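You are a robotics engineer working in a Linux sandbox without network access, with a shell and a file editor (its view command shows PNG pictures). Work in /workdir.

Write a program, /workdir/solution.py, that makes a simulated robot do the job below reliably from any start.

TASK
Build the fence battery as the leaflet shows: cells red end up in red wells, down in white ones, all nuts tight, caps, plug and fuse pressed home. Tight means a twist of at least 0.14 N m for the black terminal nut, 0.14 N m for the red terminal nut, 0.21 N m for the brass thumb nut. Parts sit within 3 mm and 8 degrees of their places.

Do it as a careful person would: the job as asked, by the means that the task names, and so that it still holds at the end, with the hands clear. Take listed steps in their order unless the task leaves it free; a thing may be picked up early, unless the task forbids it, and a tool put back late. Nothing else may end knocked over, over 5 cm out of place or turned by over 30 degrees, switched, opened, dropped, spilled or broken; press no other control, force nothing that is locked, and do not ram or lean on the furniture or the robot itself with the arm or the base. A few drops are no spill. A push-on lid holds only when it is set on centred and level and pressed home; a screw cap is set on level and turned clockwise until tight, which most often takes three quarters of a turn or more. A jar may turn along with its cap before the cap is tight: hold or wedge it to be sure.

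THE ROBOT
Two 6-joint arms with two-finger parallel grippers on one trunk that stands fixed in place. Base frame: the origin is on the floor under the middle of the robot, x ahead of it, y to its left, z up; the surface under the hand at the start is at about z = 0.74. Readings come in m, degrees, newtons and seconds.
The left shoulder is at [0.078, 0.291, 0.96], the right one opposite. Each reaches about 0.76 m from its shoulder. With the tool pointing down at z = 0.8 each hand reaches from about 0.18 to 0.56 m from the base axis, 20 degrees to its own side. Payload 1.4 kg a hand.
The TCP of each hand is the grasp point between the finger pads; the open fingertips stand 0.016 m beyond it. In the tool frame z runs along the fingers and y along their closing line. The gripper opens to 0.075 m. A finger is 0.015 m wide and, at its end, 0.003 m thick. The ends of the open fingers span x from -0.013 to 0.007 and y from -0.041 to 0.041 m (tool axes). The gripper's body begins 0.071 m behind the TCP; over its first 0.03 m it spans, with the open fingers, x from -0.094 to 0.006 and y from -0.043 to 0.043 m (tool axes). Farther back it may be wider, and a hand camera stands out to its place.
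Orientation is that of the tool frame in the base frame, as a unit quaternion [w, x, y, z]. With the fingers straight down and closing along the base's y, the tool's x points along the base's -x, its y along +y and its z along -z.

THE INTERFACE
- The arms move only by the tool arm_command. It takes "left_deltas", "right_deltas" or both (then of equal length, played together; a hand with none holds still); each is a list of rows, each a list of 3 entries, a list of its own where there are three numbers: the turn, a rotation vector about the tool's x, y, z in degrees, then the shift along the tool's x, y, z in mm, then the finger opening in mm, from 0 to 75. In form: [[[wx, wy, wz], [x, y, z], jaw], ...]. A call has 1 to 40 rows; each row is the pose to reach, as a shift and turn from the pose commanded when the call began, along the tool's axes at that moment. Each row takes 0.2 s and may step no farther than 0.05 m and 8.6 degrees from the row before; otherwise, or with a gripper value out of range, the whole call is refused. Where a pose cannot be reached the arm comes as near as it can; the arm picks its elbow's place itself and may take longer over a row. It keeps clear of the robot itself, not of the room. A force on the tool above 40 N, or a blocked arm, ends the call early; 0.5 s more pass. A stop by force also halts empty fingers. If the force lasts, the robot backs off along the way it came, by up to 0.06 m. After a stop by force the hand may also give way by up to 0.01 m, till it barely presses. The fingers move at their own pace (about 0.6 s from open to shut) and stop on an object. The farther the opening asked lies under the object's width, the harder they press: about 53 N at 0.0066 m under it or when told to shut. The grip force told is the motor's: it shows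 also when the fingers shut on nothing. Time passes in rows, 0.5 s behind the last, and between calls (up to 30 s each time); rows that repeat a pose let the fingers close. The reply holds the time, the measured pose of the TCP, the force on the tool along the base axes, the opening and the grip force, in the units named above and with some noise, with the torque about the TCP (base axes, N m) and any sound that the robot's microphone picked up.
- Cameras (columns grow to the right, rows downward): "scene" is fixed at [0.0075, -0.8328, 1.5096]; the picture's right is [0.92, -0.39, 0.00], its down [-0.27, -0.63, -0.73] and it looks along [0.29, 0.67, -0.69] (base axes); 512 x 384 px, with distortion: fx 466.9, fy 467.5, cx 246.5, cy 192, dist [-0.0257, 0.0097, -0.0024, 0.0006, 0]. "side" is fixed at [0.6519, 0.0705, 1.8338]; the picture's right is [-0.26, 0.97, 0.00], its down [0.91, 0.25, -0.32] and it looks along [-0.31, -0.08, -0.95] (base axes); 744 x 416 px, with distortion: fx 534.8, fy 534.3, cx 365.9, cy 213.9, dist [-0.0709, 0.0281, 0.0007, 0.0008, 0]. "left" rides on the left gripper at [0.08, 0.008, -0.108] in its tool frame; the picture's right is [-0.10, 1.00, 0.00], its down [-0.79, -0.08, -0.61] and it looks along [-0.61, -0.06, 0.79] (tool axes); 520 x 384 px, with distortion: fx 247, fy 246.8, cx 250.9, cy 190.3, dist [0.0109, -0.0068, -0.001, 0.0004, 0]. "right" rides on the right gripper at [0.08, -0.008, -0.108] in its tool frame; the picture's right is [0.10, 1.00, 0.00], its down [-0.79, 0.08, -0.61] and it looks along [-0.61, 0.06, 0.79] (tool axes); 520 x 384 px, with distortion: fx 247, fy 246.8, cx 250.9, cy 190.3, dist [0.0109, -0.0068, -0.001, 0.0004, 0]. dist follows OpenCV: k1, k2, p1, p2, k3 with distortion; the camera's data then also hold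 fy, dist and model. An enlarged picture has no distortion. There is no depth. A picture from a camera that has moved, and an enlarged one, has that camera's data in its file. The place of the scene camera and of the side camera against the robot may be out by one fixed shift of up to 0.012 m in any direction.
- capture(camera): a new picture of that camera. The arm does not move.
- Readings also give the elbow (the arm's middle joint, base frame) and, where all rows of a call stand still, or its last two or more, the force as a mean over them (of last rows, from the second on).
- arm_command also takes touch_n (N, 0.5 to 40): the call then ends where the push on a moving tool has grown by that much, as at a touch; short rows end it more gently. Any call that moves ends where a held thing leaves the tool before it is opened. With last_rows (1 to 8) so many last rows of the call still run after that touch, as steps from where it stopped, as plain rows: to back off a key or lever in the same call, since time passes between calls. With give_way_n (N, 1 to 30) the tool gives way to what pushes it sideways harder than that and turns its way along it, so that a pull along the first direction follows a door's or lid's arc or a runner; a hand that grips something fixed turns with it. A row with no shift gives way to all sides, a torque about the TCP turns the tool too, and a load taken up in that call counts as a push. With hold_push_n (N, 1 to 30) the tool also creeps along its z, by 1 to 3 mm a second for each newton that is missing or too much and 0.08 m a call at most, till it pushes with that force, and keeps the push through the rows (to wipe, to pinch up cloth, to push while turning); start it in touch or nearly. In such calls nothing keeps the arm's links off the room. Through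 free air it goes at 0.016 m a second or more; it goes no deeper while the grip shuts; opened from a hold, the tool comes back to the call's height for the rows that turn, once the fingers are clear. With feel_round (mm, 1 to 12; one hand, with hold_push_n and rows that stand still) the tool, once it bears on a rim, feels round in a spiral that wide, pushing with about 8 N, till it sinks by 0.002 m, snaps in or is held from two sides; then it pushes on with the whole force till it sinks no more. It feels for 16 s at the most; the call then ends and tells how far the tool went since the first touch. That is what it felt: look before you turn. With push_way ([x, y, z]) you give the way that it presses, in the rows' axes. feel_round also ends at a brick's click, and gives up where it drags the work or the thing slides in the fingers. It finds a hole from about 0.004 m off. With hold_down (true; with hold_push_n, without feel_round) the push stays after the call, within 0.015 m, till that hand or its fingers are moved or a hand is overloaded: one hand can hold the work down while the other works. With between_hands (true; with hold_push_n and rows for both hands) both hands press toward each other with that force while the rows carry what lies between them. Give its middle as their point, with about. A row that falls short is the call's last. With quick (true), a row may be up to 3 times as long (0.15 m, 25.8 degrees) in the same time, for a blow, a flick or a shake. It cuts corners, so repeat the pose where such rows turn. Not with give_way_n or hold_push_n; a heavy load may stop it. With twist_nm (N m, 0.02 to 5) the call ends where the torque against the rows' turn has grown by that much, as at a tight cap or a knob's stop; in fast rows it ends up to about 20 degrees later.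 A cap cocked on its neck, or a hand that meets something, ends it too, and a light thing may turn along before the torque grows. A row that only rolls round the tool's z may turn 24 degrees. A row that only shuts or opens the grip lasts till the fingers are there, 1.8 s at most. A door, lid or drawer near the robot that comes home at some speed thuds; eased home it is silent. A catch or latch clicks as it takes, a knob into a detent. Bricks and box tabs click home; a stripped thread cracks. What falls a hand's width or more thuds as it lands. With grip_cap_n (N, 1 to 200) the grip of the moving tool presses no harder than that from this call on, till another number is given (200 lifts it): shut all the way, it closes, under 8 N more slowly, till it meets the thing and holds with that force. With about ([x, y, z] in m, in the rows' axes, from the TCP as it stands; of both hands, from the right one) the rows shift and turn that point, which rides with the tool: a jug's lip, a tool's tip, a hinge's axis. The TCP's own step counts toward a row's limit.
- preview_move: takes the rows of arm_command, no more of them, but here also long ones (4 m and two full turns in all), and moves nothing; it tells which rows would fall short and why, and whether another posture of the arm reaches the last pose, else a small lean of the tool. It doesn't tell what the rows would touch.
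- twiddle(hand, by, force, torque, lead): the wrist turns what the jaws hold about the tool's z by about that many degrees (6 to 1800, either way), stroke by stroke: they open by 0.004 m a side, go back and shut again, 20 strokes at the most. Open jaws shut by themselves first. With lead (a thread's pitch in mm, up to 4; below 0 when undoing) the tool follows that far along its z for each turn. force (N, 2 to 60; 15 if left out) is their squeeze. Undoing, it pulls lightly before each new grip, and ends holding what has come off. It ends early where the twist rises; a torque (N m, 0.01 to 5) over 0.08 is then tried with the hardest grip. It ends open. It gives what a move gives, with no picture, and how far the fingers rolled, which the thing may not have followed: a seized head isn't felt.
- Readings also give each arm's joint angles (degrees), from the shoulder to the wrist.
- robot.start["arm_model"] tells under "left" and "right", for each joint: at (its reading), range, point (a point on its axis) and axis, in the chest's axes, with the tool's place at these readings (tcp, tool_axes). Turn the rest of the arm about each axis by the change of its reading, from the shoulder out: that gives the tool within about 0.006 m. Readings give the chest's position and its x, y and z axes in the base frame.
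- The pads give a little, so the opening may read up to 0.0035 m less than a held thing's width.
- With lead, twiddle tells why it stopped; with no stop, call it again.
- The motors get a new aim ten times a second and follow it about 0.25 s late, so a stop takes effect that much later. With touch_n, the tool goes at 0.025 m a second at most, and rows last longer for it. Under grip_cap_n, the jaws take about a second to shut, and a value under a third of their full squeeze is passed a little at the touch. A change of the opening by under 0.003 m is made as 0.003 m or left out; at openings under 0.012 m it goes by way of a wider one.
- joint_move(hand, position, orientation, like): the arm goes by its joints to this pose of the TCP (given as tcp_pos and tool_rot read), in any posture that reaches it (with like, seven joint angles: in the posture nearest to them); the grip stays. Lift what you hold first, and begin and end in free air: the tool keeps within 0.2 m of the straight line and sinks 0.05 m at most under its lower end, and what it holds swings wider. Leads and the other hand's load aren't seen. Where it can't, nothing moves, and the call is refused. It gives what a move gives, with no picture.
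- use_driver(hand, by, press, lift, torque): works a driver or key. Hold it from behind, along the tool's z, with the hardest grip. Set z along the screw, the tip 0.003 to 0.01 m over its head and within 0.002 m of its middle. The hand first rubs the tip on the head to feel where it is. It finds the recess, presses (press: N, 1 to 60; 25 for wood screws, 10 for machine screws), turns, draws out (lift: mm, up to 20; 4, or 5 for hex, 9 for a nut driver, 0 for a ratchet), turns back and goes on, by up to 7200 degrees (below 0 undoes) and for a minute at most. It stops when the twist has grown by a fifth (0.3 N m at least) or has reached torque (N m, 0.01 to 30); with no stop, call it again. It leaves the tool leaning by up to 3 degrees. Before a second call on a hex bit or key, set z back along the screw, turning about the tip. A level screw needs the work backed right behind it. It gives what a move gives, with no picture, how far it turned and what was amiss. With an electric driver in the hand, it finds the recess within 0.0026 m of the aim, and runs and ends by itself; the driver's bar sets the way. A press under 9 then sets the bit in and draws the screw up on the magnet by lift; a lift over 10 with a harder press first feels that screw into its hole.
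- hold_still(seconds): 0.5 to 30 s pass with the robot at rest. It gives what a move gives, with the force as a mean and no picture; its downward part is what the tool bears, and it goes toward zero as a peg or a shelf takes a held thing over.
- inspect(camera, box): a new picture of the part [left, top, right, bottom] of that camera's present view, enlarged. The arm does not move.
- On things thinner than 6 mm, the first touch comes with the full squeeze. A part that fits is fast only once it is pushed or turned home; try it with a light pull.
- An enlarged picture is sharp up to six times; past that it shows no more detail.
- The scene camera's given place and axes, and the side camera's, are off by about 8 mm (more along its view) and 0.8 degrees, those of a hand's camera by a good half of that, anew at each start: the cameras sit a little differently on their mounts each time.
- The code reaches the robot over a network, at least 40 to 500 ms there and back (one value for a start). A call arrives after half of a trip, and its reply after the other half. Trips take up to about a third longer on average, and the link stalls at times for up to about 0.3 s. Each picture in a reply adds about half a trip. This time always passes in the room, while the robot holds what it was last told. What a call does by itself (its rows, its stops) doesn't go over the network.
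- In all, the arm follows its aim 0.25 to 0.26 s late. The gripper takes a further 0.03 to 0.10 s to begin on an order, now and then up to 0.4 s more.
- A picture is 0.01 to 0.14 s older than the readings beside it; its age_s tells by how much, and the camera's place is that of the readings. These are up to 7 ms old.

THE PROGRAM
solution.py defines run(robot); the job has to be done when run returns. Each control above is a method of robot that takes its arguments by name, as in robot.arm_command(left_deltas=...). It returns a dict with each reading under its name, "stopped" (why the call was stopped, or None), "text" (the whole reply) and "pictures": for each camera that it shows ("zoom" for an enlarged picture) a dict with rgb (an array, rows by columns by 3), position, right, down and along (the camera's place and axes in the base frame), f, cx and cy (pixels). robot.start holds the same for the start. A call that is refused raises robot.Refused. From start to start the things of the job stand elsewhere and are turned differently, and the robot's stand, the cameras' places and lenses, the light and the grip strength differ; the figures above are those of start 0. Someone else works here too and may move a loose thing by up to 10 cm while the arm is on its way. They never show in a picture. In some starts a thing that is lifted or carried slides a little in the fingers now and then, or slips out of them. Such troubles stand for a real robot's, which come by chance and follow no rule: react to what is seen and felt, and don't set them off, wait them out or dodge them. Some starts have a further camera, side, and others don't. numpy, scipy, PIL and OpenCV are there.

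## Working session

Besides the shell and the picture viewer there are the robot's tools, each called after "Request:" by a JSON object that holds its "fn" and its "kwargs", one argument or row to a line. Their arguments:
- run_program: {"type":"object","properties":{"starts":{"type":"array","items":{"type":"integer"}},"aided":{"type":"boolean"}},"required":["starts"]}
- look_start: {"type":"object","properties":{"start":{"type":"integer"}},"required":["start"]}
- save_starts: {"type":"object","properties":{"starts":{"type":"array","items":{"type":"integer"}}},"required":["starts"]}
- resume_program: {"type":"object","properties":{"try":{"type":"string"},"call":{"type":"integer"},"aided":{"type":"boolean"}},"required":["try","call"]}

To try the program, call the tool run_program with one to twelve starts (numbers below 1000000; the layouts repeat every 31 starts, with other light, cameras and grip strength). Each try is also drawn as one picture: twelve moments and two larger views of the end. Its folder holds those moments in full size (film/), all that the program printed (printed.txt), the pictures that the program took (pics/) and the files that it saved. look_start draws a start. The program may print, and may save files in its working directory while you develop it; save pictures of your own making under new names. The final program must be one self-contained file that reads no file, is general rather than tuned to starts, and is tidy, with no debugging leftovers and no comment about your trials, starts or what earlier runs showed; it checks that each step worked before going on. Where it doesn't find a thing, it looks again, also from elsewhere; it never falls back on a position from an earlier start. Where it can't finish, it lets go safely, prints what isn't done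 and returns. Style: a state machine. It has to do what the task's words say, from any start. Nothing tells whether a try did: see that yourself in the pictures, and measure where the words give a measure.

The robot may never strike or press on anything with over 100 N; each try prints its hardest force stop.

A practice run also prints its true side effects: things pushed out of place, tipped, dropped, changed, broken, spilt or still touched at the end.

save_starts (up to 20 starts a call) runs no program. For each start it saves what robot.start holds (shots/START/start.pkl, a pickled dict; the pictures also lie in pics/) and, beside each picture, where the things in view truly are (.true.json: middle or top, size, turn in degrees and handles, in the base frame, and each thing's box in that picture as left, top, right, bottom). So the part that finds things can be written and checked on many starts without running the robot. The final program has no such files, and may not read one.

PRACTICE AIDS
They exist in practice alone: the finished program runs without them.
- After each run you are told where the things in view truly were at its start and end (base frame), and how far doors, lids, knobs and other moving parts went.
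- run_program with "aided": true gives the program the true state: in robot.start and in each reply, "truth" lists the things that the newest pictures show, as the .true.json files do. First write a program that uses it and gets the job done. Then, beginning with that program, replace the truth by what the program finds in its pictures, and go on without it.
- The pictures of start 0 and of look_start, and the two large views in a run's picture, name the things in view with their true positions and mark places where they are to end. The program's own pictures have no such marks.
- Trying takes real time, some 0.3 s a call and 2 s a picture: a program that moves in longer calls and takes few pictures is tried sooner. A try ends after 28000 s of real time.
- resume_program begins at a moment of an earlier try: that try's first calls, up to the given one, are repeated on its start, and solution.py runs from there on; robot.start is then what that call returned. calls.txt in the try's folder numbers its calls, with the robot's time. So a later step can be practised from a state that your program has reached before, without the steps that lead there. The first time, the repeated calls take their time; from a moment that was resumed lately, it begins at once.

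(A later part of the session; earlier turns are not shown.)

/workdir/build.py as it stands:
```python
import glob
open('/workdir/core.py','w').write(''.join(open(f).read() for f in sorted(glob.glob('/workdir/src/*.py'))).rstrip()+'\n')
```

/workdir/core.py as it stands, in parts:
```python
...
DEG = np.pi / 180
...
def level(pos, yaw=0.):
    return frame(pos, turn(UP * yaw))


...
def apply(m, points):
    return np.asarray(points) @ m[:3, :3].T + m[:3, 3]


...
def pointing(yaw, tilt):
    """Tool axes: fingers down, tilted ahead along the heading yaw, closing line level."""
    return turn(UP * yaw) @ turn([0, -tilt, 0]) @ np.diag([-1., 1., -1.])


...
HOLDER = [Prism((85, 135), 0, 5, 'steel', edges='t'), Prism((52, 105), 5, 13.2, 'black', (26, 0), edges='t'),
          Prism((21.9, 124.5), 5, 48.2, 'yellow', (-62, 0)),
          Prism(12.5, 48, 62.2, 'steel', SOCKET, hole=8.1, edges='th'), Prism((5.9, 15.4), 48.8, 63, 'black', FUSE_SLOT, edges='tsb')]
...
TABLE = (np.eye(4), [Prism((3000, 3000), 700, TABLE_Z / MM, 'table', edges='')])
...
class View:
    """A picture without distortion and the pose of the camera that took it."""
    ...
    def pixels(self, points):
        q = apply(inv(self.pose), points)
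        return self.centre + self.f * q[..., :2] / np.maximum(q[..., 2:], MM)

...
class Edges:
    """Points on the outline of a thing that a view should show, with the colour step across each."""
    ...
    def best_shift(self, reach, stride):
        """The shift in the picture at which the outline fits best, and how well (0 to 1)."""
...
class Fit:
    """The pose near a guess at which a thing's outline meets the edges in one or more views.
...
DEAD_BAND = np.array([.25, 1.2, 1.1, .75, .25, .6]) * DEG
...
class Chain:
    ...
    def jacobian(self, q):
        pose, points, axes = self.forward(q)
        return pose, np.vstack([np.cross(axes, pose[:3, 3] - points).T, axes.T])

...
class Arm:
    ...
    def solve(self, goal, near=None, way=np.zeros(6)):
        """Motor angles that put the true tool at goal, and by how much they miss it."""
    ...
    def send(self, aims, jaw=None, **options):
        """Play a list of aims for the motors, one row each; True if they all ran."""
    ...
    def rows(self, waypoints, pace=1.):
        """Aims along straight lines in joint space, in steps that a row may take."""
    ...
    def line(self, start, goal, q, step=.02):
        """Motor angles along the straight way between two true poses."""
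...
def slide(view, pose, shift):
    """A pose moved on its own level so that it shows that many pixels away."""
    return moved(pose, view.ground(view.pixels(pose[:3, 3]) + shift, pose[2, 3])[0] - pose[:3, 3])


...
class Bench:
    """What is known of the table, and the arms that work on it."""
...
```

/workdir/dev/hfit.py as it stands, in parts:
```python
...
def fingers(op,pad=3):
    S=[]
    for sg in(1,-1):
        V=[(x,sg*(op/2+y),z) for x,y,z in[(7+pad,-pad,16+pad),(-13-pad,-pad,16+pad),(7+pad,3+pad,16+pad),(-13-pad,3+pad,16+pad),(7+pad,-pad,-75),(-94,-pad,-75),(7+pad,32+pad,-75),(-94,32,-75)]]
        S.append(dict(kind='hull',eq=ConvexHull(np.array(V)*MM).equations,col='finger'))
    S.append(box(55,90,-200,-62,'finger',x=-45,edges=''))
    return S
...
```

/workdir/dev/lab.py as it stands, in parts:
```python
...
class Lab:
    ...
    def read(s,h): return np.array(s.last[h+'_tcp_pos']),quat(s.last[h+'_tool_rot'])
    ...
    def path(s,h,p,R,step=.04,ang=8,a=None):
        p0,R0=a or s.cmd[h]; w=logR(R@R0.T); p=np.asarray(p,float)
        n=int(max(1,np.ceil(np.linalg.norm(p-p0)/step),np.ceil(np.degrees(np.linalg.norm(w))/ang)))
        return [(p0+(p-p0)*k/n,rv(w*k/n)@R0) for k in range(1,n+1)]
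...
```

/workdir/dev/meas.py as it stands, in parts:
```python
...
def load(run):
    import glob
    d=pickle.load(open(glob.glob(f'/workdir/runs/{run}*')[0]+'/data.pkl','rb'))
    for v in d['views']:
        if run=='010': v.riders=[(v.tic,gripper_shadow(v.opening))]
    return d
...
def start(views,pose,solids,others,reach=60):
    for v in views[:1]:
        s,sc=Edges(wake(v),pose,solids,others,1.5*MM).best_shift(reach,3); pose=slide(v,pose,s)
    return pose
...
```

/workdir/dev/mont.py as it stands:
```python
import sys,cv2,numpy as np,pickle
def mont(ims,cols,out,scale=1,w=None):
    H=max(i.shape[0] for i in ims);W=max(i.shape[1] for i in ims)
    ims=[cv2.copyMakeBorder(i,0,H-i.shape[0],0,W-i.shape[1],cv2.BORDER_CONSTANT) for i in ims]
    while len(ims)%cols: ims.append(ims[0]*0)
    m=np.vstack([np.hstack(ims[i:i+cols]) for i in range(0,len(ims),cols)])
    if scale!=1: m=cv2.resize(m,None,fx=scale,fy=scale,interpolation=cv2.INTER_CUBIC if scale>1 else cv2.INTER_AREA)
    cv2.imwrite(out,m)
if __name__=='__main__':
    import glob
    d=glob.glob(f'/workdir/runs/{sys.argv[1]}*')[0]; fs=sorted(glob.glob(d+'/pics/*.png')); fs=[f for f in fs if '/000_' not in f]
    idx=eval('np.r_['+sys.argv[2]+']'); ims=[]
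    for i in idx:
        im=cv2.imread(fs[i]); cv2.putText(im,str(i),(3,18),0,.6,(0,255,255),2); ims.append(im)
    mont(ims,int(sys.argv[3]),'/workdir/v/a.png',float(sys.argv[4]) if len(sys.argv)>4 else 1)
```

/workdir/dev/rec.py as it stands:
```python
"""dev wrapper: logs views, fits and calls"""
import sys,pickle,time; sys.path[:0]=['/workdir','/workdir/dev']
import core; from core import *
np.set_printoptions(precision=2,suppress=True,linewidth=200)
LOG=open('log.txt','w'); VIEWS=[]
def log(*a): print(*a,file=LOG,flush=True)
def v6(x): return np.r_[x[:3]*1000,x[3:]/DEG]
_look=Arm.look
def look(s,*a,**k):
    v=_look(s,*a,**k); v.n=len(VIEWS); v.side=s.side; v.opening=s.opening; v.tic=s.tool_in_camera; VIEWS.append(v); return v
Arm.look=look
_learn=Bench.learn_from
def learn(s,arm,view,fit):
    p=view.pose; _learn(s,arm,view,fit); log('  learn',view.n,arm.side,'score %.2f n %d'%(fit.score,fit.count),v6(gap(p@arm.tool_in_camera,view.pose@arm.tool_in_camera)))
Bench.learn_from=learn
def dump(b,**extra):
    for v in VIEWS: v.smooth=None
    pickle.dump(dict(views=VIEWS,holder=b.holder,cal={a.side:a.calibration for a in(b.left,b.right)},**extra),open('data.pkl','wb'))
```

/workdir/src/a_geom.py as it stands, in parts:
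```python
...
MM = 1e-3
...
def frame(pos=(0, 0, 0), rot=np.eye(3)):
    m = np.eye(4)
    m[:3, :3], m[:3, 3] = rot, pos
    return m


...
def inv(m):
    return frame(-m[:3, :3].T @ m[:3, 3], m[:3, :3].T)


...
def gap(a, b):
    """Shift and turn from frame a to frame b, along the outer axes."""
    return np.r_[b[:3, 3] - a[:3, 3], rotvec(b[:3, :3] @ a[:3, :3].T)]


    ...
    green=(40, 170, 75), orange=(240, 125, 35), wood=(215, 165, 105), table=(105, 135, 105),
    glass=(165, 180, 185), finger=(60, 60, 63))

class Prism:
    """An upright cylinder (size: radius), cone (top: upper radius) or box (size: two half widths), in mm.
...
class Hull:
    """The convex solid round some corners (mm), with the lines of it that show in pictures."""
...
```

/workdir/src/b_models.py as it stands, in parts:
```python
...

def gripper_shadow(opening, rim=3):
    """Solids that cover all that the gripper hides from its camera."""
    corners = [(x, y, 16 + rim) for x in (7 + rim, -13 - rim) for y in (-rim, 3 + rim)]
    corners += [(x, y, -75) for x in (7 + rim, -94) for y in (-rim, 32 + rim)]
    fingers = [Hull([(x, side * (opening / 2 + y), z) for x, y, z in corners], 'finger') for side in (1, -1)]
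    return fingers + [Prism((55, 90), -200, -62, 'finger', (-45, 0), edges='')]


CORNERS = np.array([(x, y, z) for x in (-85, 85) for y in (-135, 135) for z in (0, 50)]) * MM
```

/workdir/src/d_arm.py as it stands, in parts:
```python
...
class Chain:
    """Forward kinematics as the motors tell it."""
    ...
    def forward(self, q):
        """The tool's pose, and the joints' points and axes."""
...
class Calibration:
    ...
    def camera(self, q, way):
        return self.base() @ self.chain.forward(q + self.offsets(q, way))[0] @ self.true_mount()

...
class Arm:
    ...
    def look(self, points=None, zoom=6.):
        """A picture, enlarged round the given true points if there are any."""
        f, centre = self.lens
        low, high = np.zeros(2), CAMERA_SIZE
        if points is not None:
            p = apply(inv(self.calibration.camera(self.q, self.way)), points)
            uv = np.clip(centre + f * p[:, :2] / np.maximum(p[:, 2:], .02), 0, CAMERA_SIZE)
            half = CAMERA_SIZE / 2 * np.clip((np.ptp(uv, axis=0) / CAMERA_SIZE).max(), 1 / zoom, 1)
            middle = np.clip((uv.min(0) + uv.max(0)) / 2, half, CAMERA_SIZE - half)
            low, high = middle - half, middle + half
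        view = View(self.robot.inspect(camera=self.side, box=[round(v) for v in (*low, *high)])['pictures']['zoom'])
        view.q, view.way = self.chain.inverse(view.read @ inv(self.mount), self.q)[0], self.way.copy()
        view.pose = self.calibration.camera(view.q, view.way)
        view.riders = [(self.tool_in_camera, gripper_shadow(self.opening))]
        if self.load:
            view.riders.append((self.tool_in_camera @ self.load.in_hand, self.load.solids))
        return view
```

View /workdir/v/a.png

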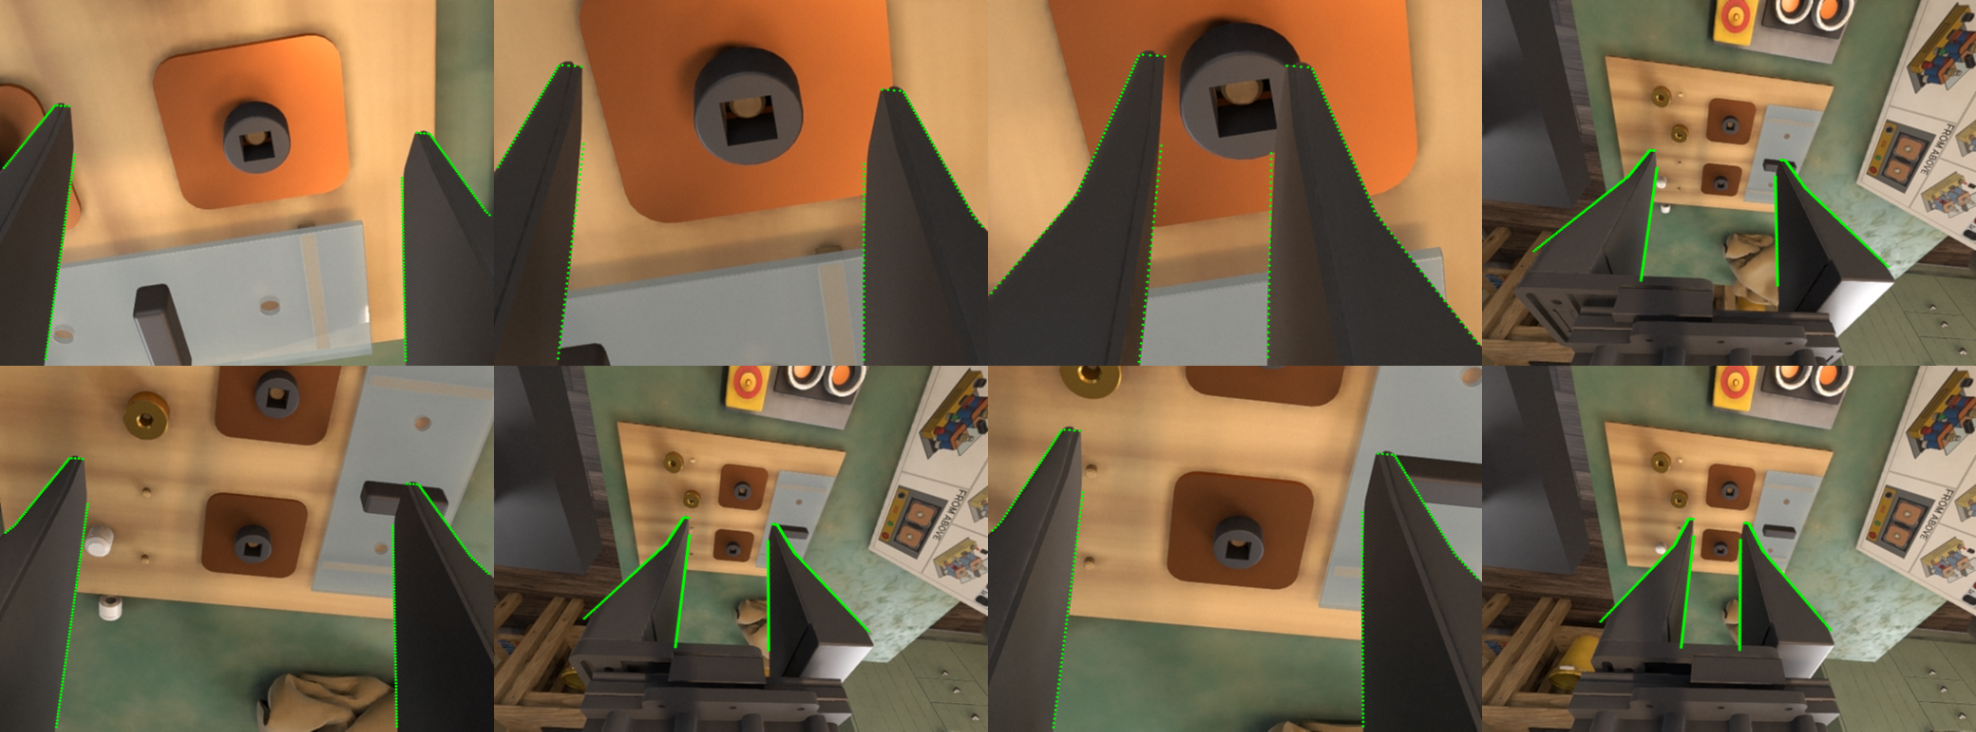

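```bash
cd /workdir && python3 - <<'E'
s=open('src/b_models.py').read()
a=s.index('def gripper_shadow'); b=s.index('CORNERS =')
new='''def fingers(opening, rim=0.):
    """The two fingers as their camera sees them, in the tool's frame; rim makes them that much thicker."""
    solids = []
    for side in (1, -1):
        def at(x, y, z, out):
            return x + (rim if x > 0 else -rim), side * (opening / 2 + y + out * rim), z + (rim if z > 0 else 0)
        tip = [at(6, -.4, 16, -1), at(6, 2.8, 16, 1), at(-6, -.4, 16, -1), at(-6, 2.8, 16, 1)]
        knee = [at(6, .8, -10, -1), at(6, 7.5, -10, 1), at(-29.3, .8, -10, -1), at(-29.3, 7.5, -10, 1)]
        root = [at(6, 3.3, -55, -1), at(6, 26.2, -55, 1), at(-50, 1.8, -33, -1), at(-50, 7.5, -33, 1)]
        solids += [Hull(tip + knee, 'finger', [(tip[1], knee[1]), (tip[2], knee[2]), (tip[0], tip[1])]),
                   Hull(knee + root, 'finger', [(knee[1], root[1]), (knee[2], root[2])])]
    return solids


def gripper_shadow(opening, rim):
    """Solids that cover all that the gripper hides from its camera."""
    return fingers(opening, rim) + [Prism((52, 26), -200, -52, 'finger', (-42, side * (opening / 2 + 24)), edges='')
                                    for side in (1, -1)] + [Prism((55, 50), -200, -62, 'finger', (-45, 0), edges='')]


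'''
open('src/b_models.py','w').write(s[:a]+new+s[b:])
s=open('src/a_geom.py').read().replace('finger=(60, 60, 63)','finger=(45, 45, 47)'); open('src/a_geom.py','w').write(s)
s=open('src/d_arm.py').read().replace('gripper_shadow(self.opening)','gripper_shadow(self.opening, 1.5)'); open('src/d_arm.py','w').write(s)
s=open('dev/meas.py').read().replace("if run=='010': v.riders=[(v.tic,gripper_shadow(v.opening))]","if run in('010','011'): v.riders=[(v.tic,gripper_shadow(v.opening,4))]"); open('dev/meas.py','w').write(s)
E
python3 build.py; cd dev; cat > m5.py <<'E'
from meas import *
out={'left':[],'right':[]}
for n in range(31):
    st=pickle.load(open(f'/workdir/shots/{n}/start.pkl','rb'))
    for side in out:
        v=View(st['pictures'][side]); ch=Chain(st,side); v.pose=inv(ch.forward(ch.zero)[0])@v.read; S=fingers(75)
        sh,sc=Edges(v,np.eye(4),S,[],2*MM).best_shift(12,1); g=frame(v.pose[:3,:3]@np.r_[sh*.14/v.f,0])
        f=Fit([v],g,S,[],[.004]*3+[.006]*3,(8,5,3,2),1*MM); out[side].append(np.r_[gap(np.eye(4),f.pose)*[1e3,1e3,1e3,57,57,57],f.score])
for k,o in out.items():
    o=np.array(o); o=o[o[:,6]>.6]; print(k,len(o),o.mean(0),o.std(0),np.abs(o).max(0))
E
python3 m5.py
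```

```text
left 30 [ 0.88  0.07 -2.65  0.06 -0.11  0.12  0.69] [3.7  3.83 4.46 0.31 0.29 0.21 0.05] [11.79  9.02 12.53  0.9   0.7   0.64  0.81]
right 31 [ 1.14 -0.12 -3.31  0.22 -0.09  0.08  0.76] [4.32 3.01 4.94 0.31 0.32 0.19 0.03] [10.48  6.7  14.07  1.    0.7   0.4   0.82]
```

```bash
cd /workdir && python3 - <<'E'
s=open('src/b_models.py').read()
a=s.index('def fingers'); b=s.index('def gripper_shadow')
new='''def fingers(opening, rim=0.):
    """The two fingers as their camera sees them, in the tool's frame; rim makes them that much thicker."""
    solids = []
    for side in (1, -1):
        def section(near, far, z_near, z_far, inner, outer, far_inner, far_outer):
            return [(x, side * (opening / 2 + y), z) for x, z, ys in
                    ((near + rim, z_near, (inner - rim, outer + rim)), (far - rim, z_far, (far_inner - rim, far_outer + rim))) for y in ys]
        tip = section(7, -5, 13 + 2 * rim, 13 + 2 * rim, -.4, 2.8, -.4, 2.8)
        knee = section(7, -28.3, -13, -13, .8, 7.5, .8, 7.5)
        root = section(7, -49, -58, -36, 3.3, 26.2, 1.8, 7.5)
        solids += [Hull(tip + knee, 'finger', [(tip[1], knee[1]), (tip[2], knee[2]), (tip[0], tip[1])]),
                   Hull(knee + root, 'finger', [(knee[1], root[1]), (knee[2], root[2])])]
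    return solids


'''
open('src/b_models.py','w').write(s[:a]+new+s[b:])
E
python3 build.py
cat > solution.py <<'E'
import sys; sys.path[:0]=['/workdir/dev']
from rec import *
def run(robot):
    b=Bench(robot); L,R=b.left,b.right; D=[]
    def go(aims,tag,**k):
        ok=R.send(aims,**k); r=R.reply
        D.append(dict(tag=tag,aim=aims[-1],q=R.q,F=R.force,T=np.array(r['right_ft_torque']),t=r['time'],ok=ok,text=r['text']))
    S=np.array([1,1,-1,1,1,1.])
    for pose in(frame([.42,-.25,.9],pointing(0,0)),frame([.58,-.32,.88],pointing(0,30*DEG))):
        q0=R.solve(pose)[0]
        go(R.rows([q0-S*4*DEG])+[q0-S*4*DEG]*2,'pre'); go(R.rows([q0])+[q0]*2,'arrive'); go([q0]*3,'wait'); go([q0]*10,'wait')
        q=q0
        for k in range(10): q=q+S*.1*DEG; go([q],'inc')
        go([q]*3,'wait')
        q=q-S*DEAD_BAND*1.4; go([q],'rev')
        for k in range(14): q=q-S*.1*DEG; go([q],'dec')
        for n in(1,3,8):
            for s in(1,-1):
                q1=q0+s*S*2.5*DEG; go([R.aim+(q1-R.aim)*(k+1)/(n+1) for k in range(n+1)],'ramp%d'%n); go([q1],'wait')
    pickle.dump(dict(D=D,chain=R.chain),open('d.pkl','wb'))
E
```

```text
(no output)
```

Request:
{"fn": "run_program", "kwargs": {
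  "starts": [9],
  "aided": true
}}

```text
start 9: the program ran to its end; ended at 98 s after 84 calls; force stops 0; side effects: none; picture: runs/012_start9/film.png
truly, at the start (base frame, m): cell holder middle [0.421, -0.069, 0.806], turned -89.0 degrees; lithium cell middle [0.493, 0.124, 0.784], turned -90.0 degrees; lithium cell middle [0.428, 0.124, 0.784], turned 90.0 degrees; lithium cell middle [0.493, 0.186, 0.784], turned -90.0 degrees; lithium cell middle [0.428, 0.186, 0.784], turned 90.0 degrees; lithium cell middle [0.493, 0.248, 0.784], turned -90.0 degrees; lithium cell middle [0.428, 0.248, 0.784], turned 90.0 degrees; lithium cell middle [0.493, 0.31, 0.784], turned -90.0 degrees; lithium cell middle [0.428, 0.31, 0.784], turned 90.0 degrees; copper link plate middle [0.382, -0.31, 0.757], turned -88.0 degrees; copper link plate middle [0.387, -0.43, 0.757], turned -88.0 degrees; clear terminal guard middle [0.479, -0.366, 0.769], turned -88.0 degrees; black terminal nut middle [0.274, 0.331, 0.759], turned -143.0 degrees; red terminal nut middle [0.343, 0.248, 0.759], turned -90.0 degrees; brass thumb nut middle [0.273, -0.283, 0.756], turned -33.0 degrees; white stud cap middle [0.282, -0.522, 0.749], turned -178.0 degrees
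truly, at the end (base frame, m): cell holder middle [0.421, -0.069, 0.806], turned -89.0 degrees; lithium cell middle [0.493, 0.124, 0.784], turned -90.0 degrees; lithium cell middle [0.428, 0.124, 0.784], turned 90.0 degrees; lithium cell middle [0.493, 0.186, 0.784], turned -90.0 degrees; lithium cell middle [0.428, 0.186, 0.784], turned 90.0 degrees; lithium cell middle [0.493, 0.248, 0.784], turned -90.0 degrees; lithium cell middle [0.428, 0.248, 0.784], turned 90.0 degrees; lithium cell middle [0.493, 0.31, 0.784], turned -90.0 degrees; lithium cell middle [0.428, 0.31, 0.784], turned 90.0 degrees; copper link plate middle [0.382, -0.31, 0.757], turned -88.0 degrees; copper link plate middle [0.387, -0.43, 0.757], turned -88.0 degrees; clear terminal guard middle [0.479, -0.366, 0.769], turned -88.0 degrees; black terminal nut middle [0.274, 0.331, 0.759], turned -143.0 degrees; red terminal nut middle [0.343, 0.248, 0.759], turned -90.0 degrees; brass thumb nut middle [0.273, -0.283, 0.756], turned -33.0 degrees; white stud cap middle [0.282, -0.522, 0.749], turned -178.0 degrees
```

```bash
cd /workdir/dev && cat > f1.py <<'E'
from meas import *
import glob
d=pickle.load(open(glob.glob('/workdir/runs/012*')[0]+'/d.pkl','rb')); D=d['D']; ch=d['chain']; S=np.array([1,1,-1,1,1,1.])
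E=[];Tq=[]
for a,b in zip(D[:1]+D,D):
    J=ch.jacobian(b['q'])[1]; tau=J.T@np.r_[b['F'],b['T']]; e=(b['aim']-b['q'])/DEG; E.append(e);Tq.append(tau)
    print('%-6s %.1f'%(b['tag'],b['t']-a['t']),'lag',e*S,'dq',(b['q']-a['q'])/DEG*S)
E=np.array(E);Tq=np.array(Tq)
for j in range(6):
    c=np.polyfit(E[:,j],Tq[:,j],1); print(j,'K Nm/rad %.1f'%(c[0]/DEG),'off %.3f'%c[1],'res %.3f'%np.std(Tq[:,j]-np.polyval(c,E[:,j])))
print(D[2]['text'])
E
python3 f1.py
```

```text
pre    0.0 lag [ 0.16  1.44 -0.11 -0.83 -0.8  -0.55] dq [ 0.  0. -0.  0.  0.  0.]
arrive 1.3 lag [0.01 0.98 1.13 0.57 0.72 0.75] dq [4.15 4.46 2.76 2.6  2.48 2.71]
wait   1.4 lag [-0.04  0.96  1.04  0.48  0.5   0.55] dq [0.05 0.01 0.1  0.1  0.22 0.19]
wait   2.7 lag [-0.05  0.94  0.98  0.48  0.5   0.55] dq [ 0.01  0.03  0.06 -0.01 -0.    0.  ]
inc    1.0 lag [0.02 1.01 1.04 0.54 0.62 0.55] dq [ 0.03  0.03  0.04  0.04 -0.01  0.1 ]
inc    0.9 lag [0.1  1.12 1.13 0.65 0.73 0.64] dq [ 0.02 -0.01  0.01 -0.01 -0.01  0.  ]
inc    1.0 lag [0.19 1.09 0.93 0.47 0.79 0.65] dq [0.02 0.13 0.3  0.28 0.04 0.09]
inc    0.9 lag [0.27 1.1  0.99 0.5  0.9  0.65] dq [ 0.02  0.1   0.03  0.07 -0.01  0.1 ]
inc    0.9 lag [0.37 1.19 1.09 0.61 0.99 0.75] dq [-0.    0.    0.01 -0.01  0.    0.  ]
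inc    1.0 lag [0.25 0.68 0.5  0.21 0.7  0.55] dq [0.22 0.62 0.69 0.5  0.39 0.3 ]
inc    0.9 lag [0.35 0.7  0.6  0.29 0.7  0.65] dq [ 0.    0.07  0.    0.01  0.1  -0.  ]
inc    1.0 lag [0.41 0.8  0.69 0.4  0.82 0.64] dq [ 0.04  0.    0.   -0.   -0.02  0.1 ]
inc    1.0 lag [0.51 0.9  0.79 0.5  0.92 0.74] dq [ 0.  0. -0.  0.  0.  0.]
inc    0.9 lag [0.6  1.   0.88 0.61 1.03 0.84] dq [ 0.01  0.    0.01 -0.01 -0.    0.  ]
wait   1.4 lag [0.6  0.97 0.84 0.57 1.03 0.84] dq [ 0.    0.03  0.05  0.03  0.   -0.  ]
rev    0.9 lag [ 0.22 -0.59 -0.5  -0.29  0.54  0.01] dq [ 0.03 -0.12 -0.2  -0.18  0.13 -0.01]
dec    0.9 lag [ 0.11 -0.69 -0.6  -0.39  0.45 -0.09] dq [ 0.01  0.    0.   -0.   -0.01  0.  ]
dec    1.0 lag [ 0.12 -0.77 -0.64 -0.47  0.45 -0.19] dq [-0.11 -0.02 -0.06 -0.02 -0.1   0.  ]
dec    1.0 lag [ 0.04 -0.87 -0.74 -0.57  0.34 -0.29] dq [-0.02 -0.   -0.    0.    0.01 -0.  ]
dec    0.9 lag [-0.06 -0.96 -0.83 -0.68  0.24 -0.39] dq [ 0.   -0.   -0.01  0.01 -0.   -0.  ]
dec    1.2 lag [-0.04 -0.99 -0.23 -0.26  0.17 -0.4 ] dq [-0.12 -0.07 -0.7  -0.52 -0.04 -0.09]
dec    1.0 lag [-0.11 -1.09 -0.33 -0.37  0.06 -0.49] dq [-0.03 -0.   -0.    0.    0.02 -0.  ]
dec    0.9 lag [-0.21 -1.18 -0.43 -0.47 -0.04 -0.59] dq [-0.   -0.01  0.    0.01 -0.   -0.  ]
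dec    1.0 lag [-0.29 -1.28 -0.54 -0.56 -0.15 -0.59] dq [-0.02  0.    0.01 -0.01  0.01 -0.1 ]
dec    0.9 lag [-0.16 -1.4  -0.61 -0.68 -0.17 -0.38] dq [-0.23  0.02 -0.03  0.02 -0.08 -0.3 ]
dec    0.9 lag [-0.17 -1.44 -0.67 -0.76 -0.26 -0.39] dq [-0.09 -0.06 -0.03 -0.02 -0.01 -0.1 ]
dec    1.0 lag [-0.19 -1.5  -0.74 -0.85 -0.35 -0.39] dq [-0.08 -0.03 -0.03 -0.02 -0.01 -0.1 ]
dec    1.0 lag [-0.29 -1.62 -0.86 -0.91 -0.45 -0.49] dq [-0.    0.02  0.02 -0.04  0.    0.  ]
dec    0.9 lag [-0.29 -1.19 -0.35 -0.34 -0.55 -0.59] dq [-0.1  -0.53 -0.61 -0.66 -0.   -0.  ]
dec    0.9 lag [-0.3  -1.31 -0.46 -0.42 -0.65 -0.69] dq [-0.09  0.02  0.01 -0.02 -0.01  0.  ]
ramp1  1.2 lag [-0.14  1.12  1.29  1.18  0.9   0.75] dq [3.09 2.15 2.7  2.34 1.71 2.3 ]
wait   0.9 lag [-0.15  1.07  1.24  0.77  0.5   0.35] dq [0.01 0.06 0.04 0.41 0.39 0.4 ]
ramp1  1.2 lag [-0.23 -1.    0.14 -0.55 -1.4  -1.25] dq [-4.92 -2.94 -3.89 -3.68 -3.09 -3.4 ]
wait   0.9 lag [-0.21 -0.87  0.16 -0.09 -0.91 -0.95] dq [-0.02 -0.12 -0.02 -0.46 -0.49 -0.3 ]
ramp3  1.5 lag [-0.06  1.34  1.65  1.28  0.91  0.55] dq [4.85 2.78 3.51 3.63 3.18 3.51]
wait   1.0 lag [-0.04  1.24  1.42  0.91  0.8   0.35] dq [-0.02  0.1   0.23  0.37  0.11  0.2 ]
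ramp3  1.6 lag [-0.33 -1.36 -0.67 -0.61 -0.91 -0.95] dq [-4.71 -2.4  -2.91 -3.49 -3.29 -3.7 ]
wait   0.9 lag [-0.29 -1.36 -0.68 -0.39 -0.52 -0.64] dq [-0.04  0.01  0.01 -0.22 -0.38 -0.3 ]
ramp8  2.6 lag [0.33 1.09 0.91 0.68 0.91 0.85] dq [4.38 2.55 3.41 3.93 3.56 3.51]
wait   0.9 lag [0.34 1.07 0.89 0.62 0.91 0.85] dq [-0.01  0.02  0.02  0.06  0.   -0.  ]
ramp8  2.6 lag [-0.24 -1.79 -0.97 -0.95 -0.8  -0.75] dq [-4.42 -2.14 -3.14 -3.43 -3.29 -3.4 ]
wait   0.9 lag [-0.24 -1.77 -0.93 -0.9  -0.7  -0.65] dq [-0.   -0.02 -0.03 -0.05 -0.1  -0.1 ]
pre    2.4 lag [-0.33  0.75  0.68 -1.09 -0.9  -0.99] dq [-10.87   4.74   4.15 -32.78  -2.51 -10.3 ]
arrive 1.3 lag [-0.5   0.64  0.35  0.73  0.59  0.51] dq [4.17 4.11 4.32 2.18 2.51 2.5 ]
wait   1.3 lag [-0.5   0.63  0.16  0.53  0.59  0.51] dq [ 0.    0.01  0.19  0.2  -0.    0.  ]
wait   2.8 lag [-0.49  0.57  0.07  0.5   0.59  0.41] dq [-0.02  0.05  0.09  0.03  0.    0.1 ]
inc    0.9 lag [-0.38  0.68  0.16  0.61  0.68  0.51] dq [-0.01 -0.    0.01 -0.01  0.   -0.  ]
inc    1.0 lag [-0.28  0.8   0.28  0.72  0.78  0.61] dq [ 0.   -0.02 -0.02 -0.01  0.   -0.  ]
inc    0.9 lag [-0.22  0.93  0.44  0.85  0.89  0.61] dq [ 0.04 -0.03 -0.06 -0.02 -0.01  0.1 ]
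inc    1.1 lag [-0.18  0.94  0.37  0.71  0.58  0.71] dq [ 0.07  0.09  0.17  0.23  0.41 -0.  ]
inc    0.9 lag [-0.06  0.89  0.26  0.25  0.71  0.71] dq [-0.03  0.15  0.22  0.56 -0.02  0.11]
inc    0.9 lag [-0.08  0.93  0.3   0.3   0.68  0.61] dq [0.13 0.06 0.06 0.06 0.12 0.19]
inc    1.0 lag [0.05 1.   0.39 0.42 0.81 0.61] dq [-0.03  0.03  0.01 -0.02 -0.02  0.11]
inc    1.0 lag [0.12 1.08 0.46 0.5  0.88 0.71] dq [ 0.02  0.02  0.02  0.01  0.02 -0.01]
inc    1.0 lag [0.16 1.23 0.64 0.65 0.9  0.61] dq [ 0.06 -0.05 -0.07 -0.05  0.08  0.2 ]
inc    0.9 lag [0.17 1.3  0.7  0.71 0.5  0.51] dq [0.1  0.03 0.04 0.04 0.5  0.2 ]
wait   1.4 lag [0.15 1.26 0.67 0.71 0.4  0.41] dq [ 0.01  0.04  0.03 -0.    0.1   0.1 ]
rev    0.9 lag [ 0.01 -0.25 -0.58 -0.12  0.15 -0.33] dq [-0.21 -0.17 -0.29 -0.22 -0.1  -0.1 ]
dec    0.9 lag [-0.05 -0.36 -0.67 -0.22  0.04 -0.43] dq [-0.04  0.01 -0.01  0.    0.01 -0.  ]
dec    1.0 lag [-0.16 -0.46 -0.77 -0.32 -0.06 -0.53] dq [ 0.01 -0.   -0.    0.   -0.    0.  ]
dec    0.9 lag [-0.24 -0.55 -0.86 -0.43 -0.16 -0.63] dq [-0.02 -0.01 -0.01  0.01  0.01 -0.  ]
dec    1.0 lag [-0.3  -0.64 -0.9  -0.5  -0.15 -0.73] dq [-0.04 -0.01 -0.06 -0.03 -0.12  0.  ]
dec    0.9 lag [-0.34 -0.72 -0.67 -0.54 -0.26 -0.73] dq [-0.05 -0.02 -0.33 -0.06  0.02 -0.1 ]
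dec    0.9 lag [-0.45 -0.82 -0.77 -0.64 -0.36 -0.73] dq [ 0.01 -0.   -0.    0.   -0.   -0.1 ]
dec    0.9 lag [-0.44 -0.89 -0.79 -0.69 -0.46 -0.83] dq [-0.11 -0.03 -0.08 -0.05  0.   -0.  ]
dec    1.0 lag [-0.44 -0.98 -0.88 -0.81 -0.56 -0.83] dq [-0.1  -0.01 -0.01  0.02  0.   -0.1 ]
dec    0.9 lag [-0.36 -1.04 -0.46 -0.75 -0.66 -0.83] dq [-0.18 -0.04 -0.52 -0.16 -0.01 -0.1 ]
dec    1.0 lag [-0.44 -1.11 -0.48 -0.74 -0.76 -0.83] dq [-0.02 -0.03 -0.08 -0.11  0.01 -0.1 ]
dec    1.0 lag [-0.49 -1.21 -0.62 -0.9  -0.85 -0.93] dq [-0.05 -0.01  0.04  0.06 -0.02  0.  ]
dec    0.9 lag [-0.39 -1.31 -0.71 -1.01 -0.95 -0.83] dq [-0.2   0.   -0.01  0.01 -0.   -0.2 ]
dec    0.9 lag [-0.19 -1.35 -0.68 -0.82 -0.55 -0.53] dq [-0.3  -0.06 -0.12 -0.3  -0.5  -0.4 ]
dec    1.0 lag [-0.28 -1.44 -0.75 -0.85 -0.55 -0.63] dq [-0.01 -0.01 -0.03 -0.07 -0.1  -0.  ]
ramp1  1.2 lag [0.02 1.05 0.74 1.24 1.08 1.21] dq [2.95 2.09 2.95 1.86 1.62 1.9 ]
wait   1.0 lag [-0.01  0.97  0.69  1.09  0.79  0.81] dq [0.02 0.08 0.05 0.16 0.29 0.4 ]
ramp1  1.1 lag [ 0.07 -1.63 -0.63 -1.5  -1.3  -1.09] dq [-5.07 -2.4  -3.69 -2.42 -2.91 -3.1 ]
wait   1.0 lag [ 0.11 -1.46 -0.67 -1.05 -0.62 -0.69] dq [-0.05 -0.17  0.04 -0.45 -0.68 -0.4 ]
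ramp3  1.5 lag [0.09 0.96 0.74 0.94 0.99 0.81] dq [5.02 2.58 3.59 3.01 3.39 3.5 ]
wait   1.0 lag [0.06 0.96 0.65 0.63 0.6  0.41] dq [0.03 0.   0.09 0.31 0.39 0.4 ]
ramp3  1.5 lag [-0.35 -1.65 -0.83 -1.08 -1.1  -0.99] dq [-4.6  -2.39 -3.52 -3.29 -3.3  -3.6 ]
wait   1.0 lag [-0.29 -1.54 -0.74 -0.78 -0.81 -0.79] dq [-0.05 -0.11 -0.09 -0.3  -0.28 -0.2 ]
ramp8  2.5 lag [0.29 1.36 1.41 1.07 0.89 1.01] dq [4.42 2.1  2.86 3.15 3.29 3.2 ]
wait   0.9 lag [0.29 1.34 1.35 0.94 0.79 0.91] dq [-0.01  0.02  0.06  0.13  0.1   0.1 ]
ramp8  2.6 lag [-0.25 -1.66 -0.78 -1.03 -0.79 -0.6 ] dq [-4.46 -2.   -2.87 -3.03 -3.41 -3.5 ]
wait   0.9 lag [-0.25 -1.63 -0.74 -0.99 -0.7  -0.49] dq [-0.   -0.02 -0.05 -0.04 -0.1  -0.1 ]
0 K Nm/rad -19.8 off -0.006 res 0.220
1 K Nm/rad 19.8 off 0.143 res 0.319
2 K Nm/rad -80.5 off 0.082 res 0.573
3 K Nm/rad 63.2 off 0.133 res 0.429
4 K Nm/rad 0.7 off -0.012 res 0.087
5 K Nm/rad -4.2 off -0.009 res 0.039
time: 5.0
left_tcp_pos: [0.3192, 0.2357, 0.9705]
left_tool_rot: [0.003, 0.003, 1.0, 0.006]
left_force: [-0.2, -0.6, 0.0]
left_mean force: [0.23, -0.01, 0.03]
left_ft_torque: [0.02, 0.01, 0.01]
left_opening: 0.0749
left_gripper_force: 0.1
left_joint angles: [12.4, 8.1, 0.0, 97.9, 73.7, 90.8, 12.0]
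left_elbow: [0.116, 0.2879, 1.221]
right_tcp_pos: [0.4176, -0.249, 0.9017]
right_tool_rot: [0.003, -0.005, 1.0, 0.005]
right_force: [-3.3, 0.0, -1.4]
right_mean force: [-3.61, -0.67, -0.89]
right_ft_torque: [0.04, 0.01, 0.07]
right_opening: 0.0749
right_gripper_force: 0.0
right_joint angles: [7.1, 30.7, 0.0, 83.2, 65.6, 89.5, 6.5]
right_elbow: [0.2141, -0.281, 1.1868]
right joints allow a turn about the tool's z of: [110.0, -130.0]
chest position: [0.0, 0.0001, 0.9601]
chest axes: [[1.0, 0.0, 0.0], [0.0, 1.0, 0.0], [0.0, 0.0, 1.0]]
```

```bash
cd /workdir/dev && cat > k1.py <<'E'
from meas import *
np.set_printoptions(precision=4)
for n in (0,9):
  st=pickle.load(open(f'/workdir/shots/{n}/start.pkl','rb'))
  for side in('left','right'):
    ch=Chain(st,side); 
    if n==0 and side=='left': print(st['arm_model'][side]); print(ch.low/DEG,ch.high/DEG)
    T,P,A=ch.forward(np.array([0,0,90,90,90,0])*DEG); print(side,np.c_[P,A][[0,1,2,3,4,5]] if side=='right' else P[0],'\n',T[:3].ravel())
print([(n,pickle.load(open(f'/workdir/shots/{n}/start.pkl','rb'))['chest position']) for n in range(0,31,5)])
E
python3 k1.py
```

```text
{'at': [27.48, 10.86, 0.0, 82.05, 87.21, 89.32, 27.14], 'range': [[-148.0, 173.0], [-88.0, 118.0], [0.0, 0.0], [2.0, 175.0], [-88.0, 88.0], [2.0, 178.0], [-118.0, 118.0]], 'point': [[0.06, 0.3, -0.0409], [0.0777, 0.2907, 0.0], [0.0777, 0.2907, 0.0], [0.1219, 0.2678, 0.2593], [0.3416, 0.1535, 0.3068], [0.3766, 0.1353, 0.2327], [0.3413, 0.1532, 0.1975]], 'axis': [[0.0, 0.0, -1.0], [0.4615, 0.8871, 0.0], [0.0, 0.0, 0.0], [0.4615, 0.8871, 0.0], [0.4615, 0.8871, 0.0], [0.8871, -0.4615, -0.002], [0.0073, 0.0096, 0.9999]], 'slides': [False, False, False, False, False, False, False], 'tcp': [0.2963, 0.1522, 0.0668], 'tool_axes': [[-1.0, 0.006, 0.0072], [0.006, 0.9999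, -0.0097], [-0.0073, -0.0096, -0.9999]]}
[-148.  -88.    2.  -88.    2. -118.] [173. 118. 175.  88. 178. 118.]
left [0.06   0.3    0.9193] 
 [-1.      0.0001  0.0001  0.281   0.0001  1.     -0.      0.3    -0.0001 -0.     -1.      1.0439]
right [[ 0.06   -0.3     0.9193  0.      0.      1.    ]
 [ 0.08   -0.3     0.9602  0.0001  1.      0.    ]
 [ 0.08   -0.3     1.2242  0.0001  1.      0.    ]
 [ 0.325  -0.3     1.2842  0.0001  1.      0.    ]
 [ 0.3645 -0.3001  1.2102 -1.      0.      0.    ]
 [ 0.325  -0.3     1.1749 -0.0001 -0.0001 -1.    ]] 
 [-1.     -0.     -0.0001  0.281  -0.      1.     -0.0001 -0.3     0.0001 -0.0001 -1.      1.0439]
left [0.06   0.3001 0.9192] 
 [-1.      0.     -0.0001  0.2809  0.      1.     -0.0001  0.3001  0.0001 -0.0001 -1.      1.0438]
right [[ 0.06   -0.2999  0.9192  0.      0.      1.    ]
 [ 0.0801 -0.2999  0.9601  0.      1.      0.    ]
 [ 0.08   -0.2999  1.2241  0.      1.     -0.    ]
 [ 0.325  -0.2999  1.284   0.      1.     -0.    ]
 [ 0.3644 -0.2999  1.2101 -1.      0.      0.0001]
 [ 0.325  -0.2999  1.1747 -0.0001  0.0001 -1.    ]] 
 [-1.     -0.0001 -0.0001  0.2811 -0.0001  1.      0.0001 -0.2999  0.0001  0.0001 -1.      1.0438]
[(0, [0.0, -0.0, 0.9602]), (5, [-0.0001, -0.0, 0.96]), (10, [-0.0001, -0.0002, 0.96]), (15, [0.0, 0.0001, 0.96]), (20, [-0.0001, -0.0001, 0.9598]), (25, [-0.0001, -0.0, 0.9599]), (30, [-0.0001, 0.0001, 0.96])]
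```

```bash
cd /workdir/dev && cat > o2.py <<'E'
from meas import *
ims=[]
for n in range(31):
    st=pickle.load(open(f'/workdir/shots/{n}/start.pkl','rb')); v=View(st['pictures']['side'])
    import json,glob
    tr=json.load(open(glob.glob(f'/workdir/shots/{n}/pics/*side.true.json')[0])); tr=tr if isinstance(tr,list) else tr['things']
    th=[t for t in tr if t['name']=='cell holder'][0]; H=level([*th['centre'][:2],.74],(th['yaw']+90)*DEG)
    f=Fit([v],slide(v,H,Edges(v,H,HOLDER,[TABLE],8*MM).best_shift(14,1)[0]),HOLDER,[TABLE],[.01,.01,1e-4,1e-4,1e-4,.02],(4,3,2),6*MM)
    Y,X=np.meshgrid(np.arange(.56,-.60,-.003),np.arange(.42,-.27,-.003)); uv=v.pixels(apply(f.pose,np.stack([X,Y,0*X+.005],-1))).astype(np.float32)
    im=cv2.remap(v.rgb[...,::-1],uv[...,0],uv[...,1],cv2.INTER_LINEAR); cv2.putText(im,str(n),(3,18),0,.6,(0,255,255),2)
    for x in(.15,.2): cv2.line(im,(0,int((.42-x)/.003)),(12,int((.42-x)/.003)),(0,0,255),1)
    ims.append(im)
mont(ims[:30],5,'/workdir/v/a.png',1)
E
python3 o2.py
```

```text
(no output)
```

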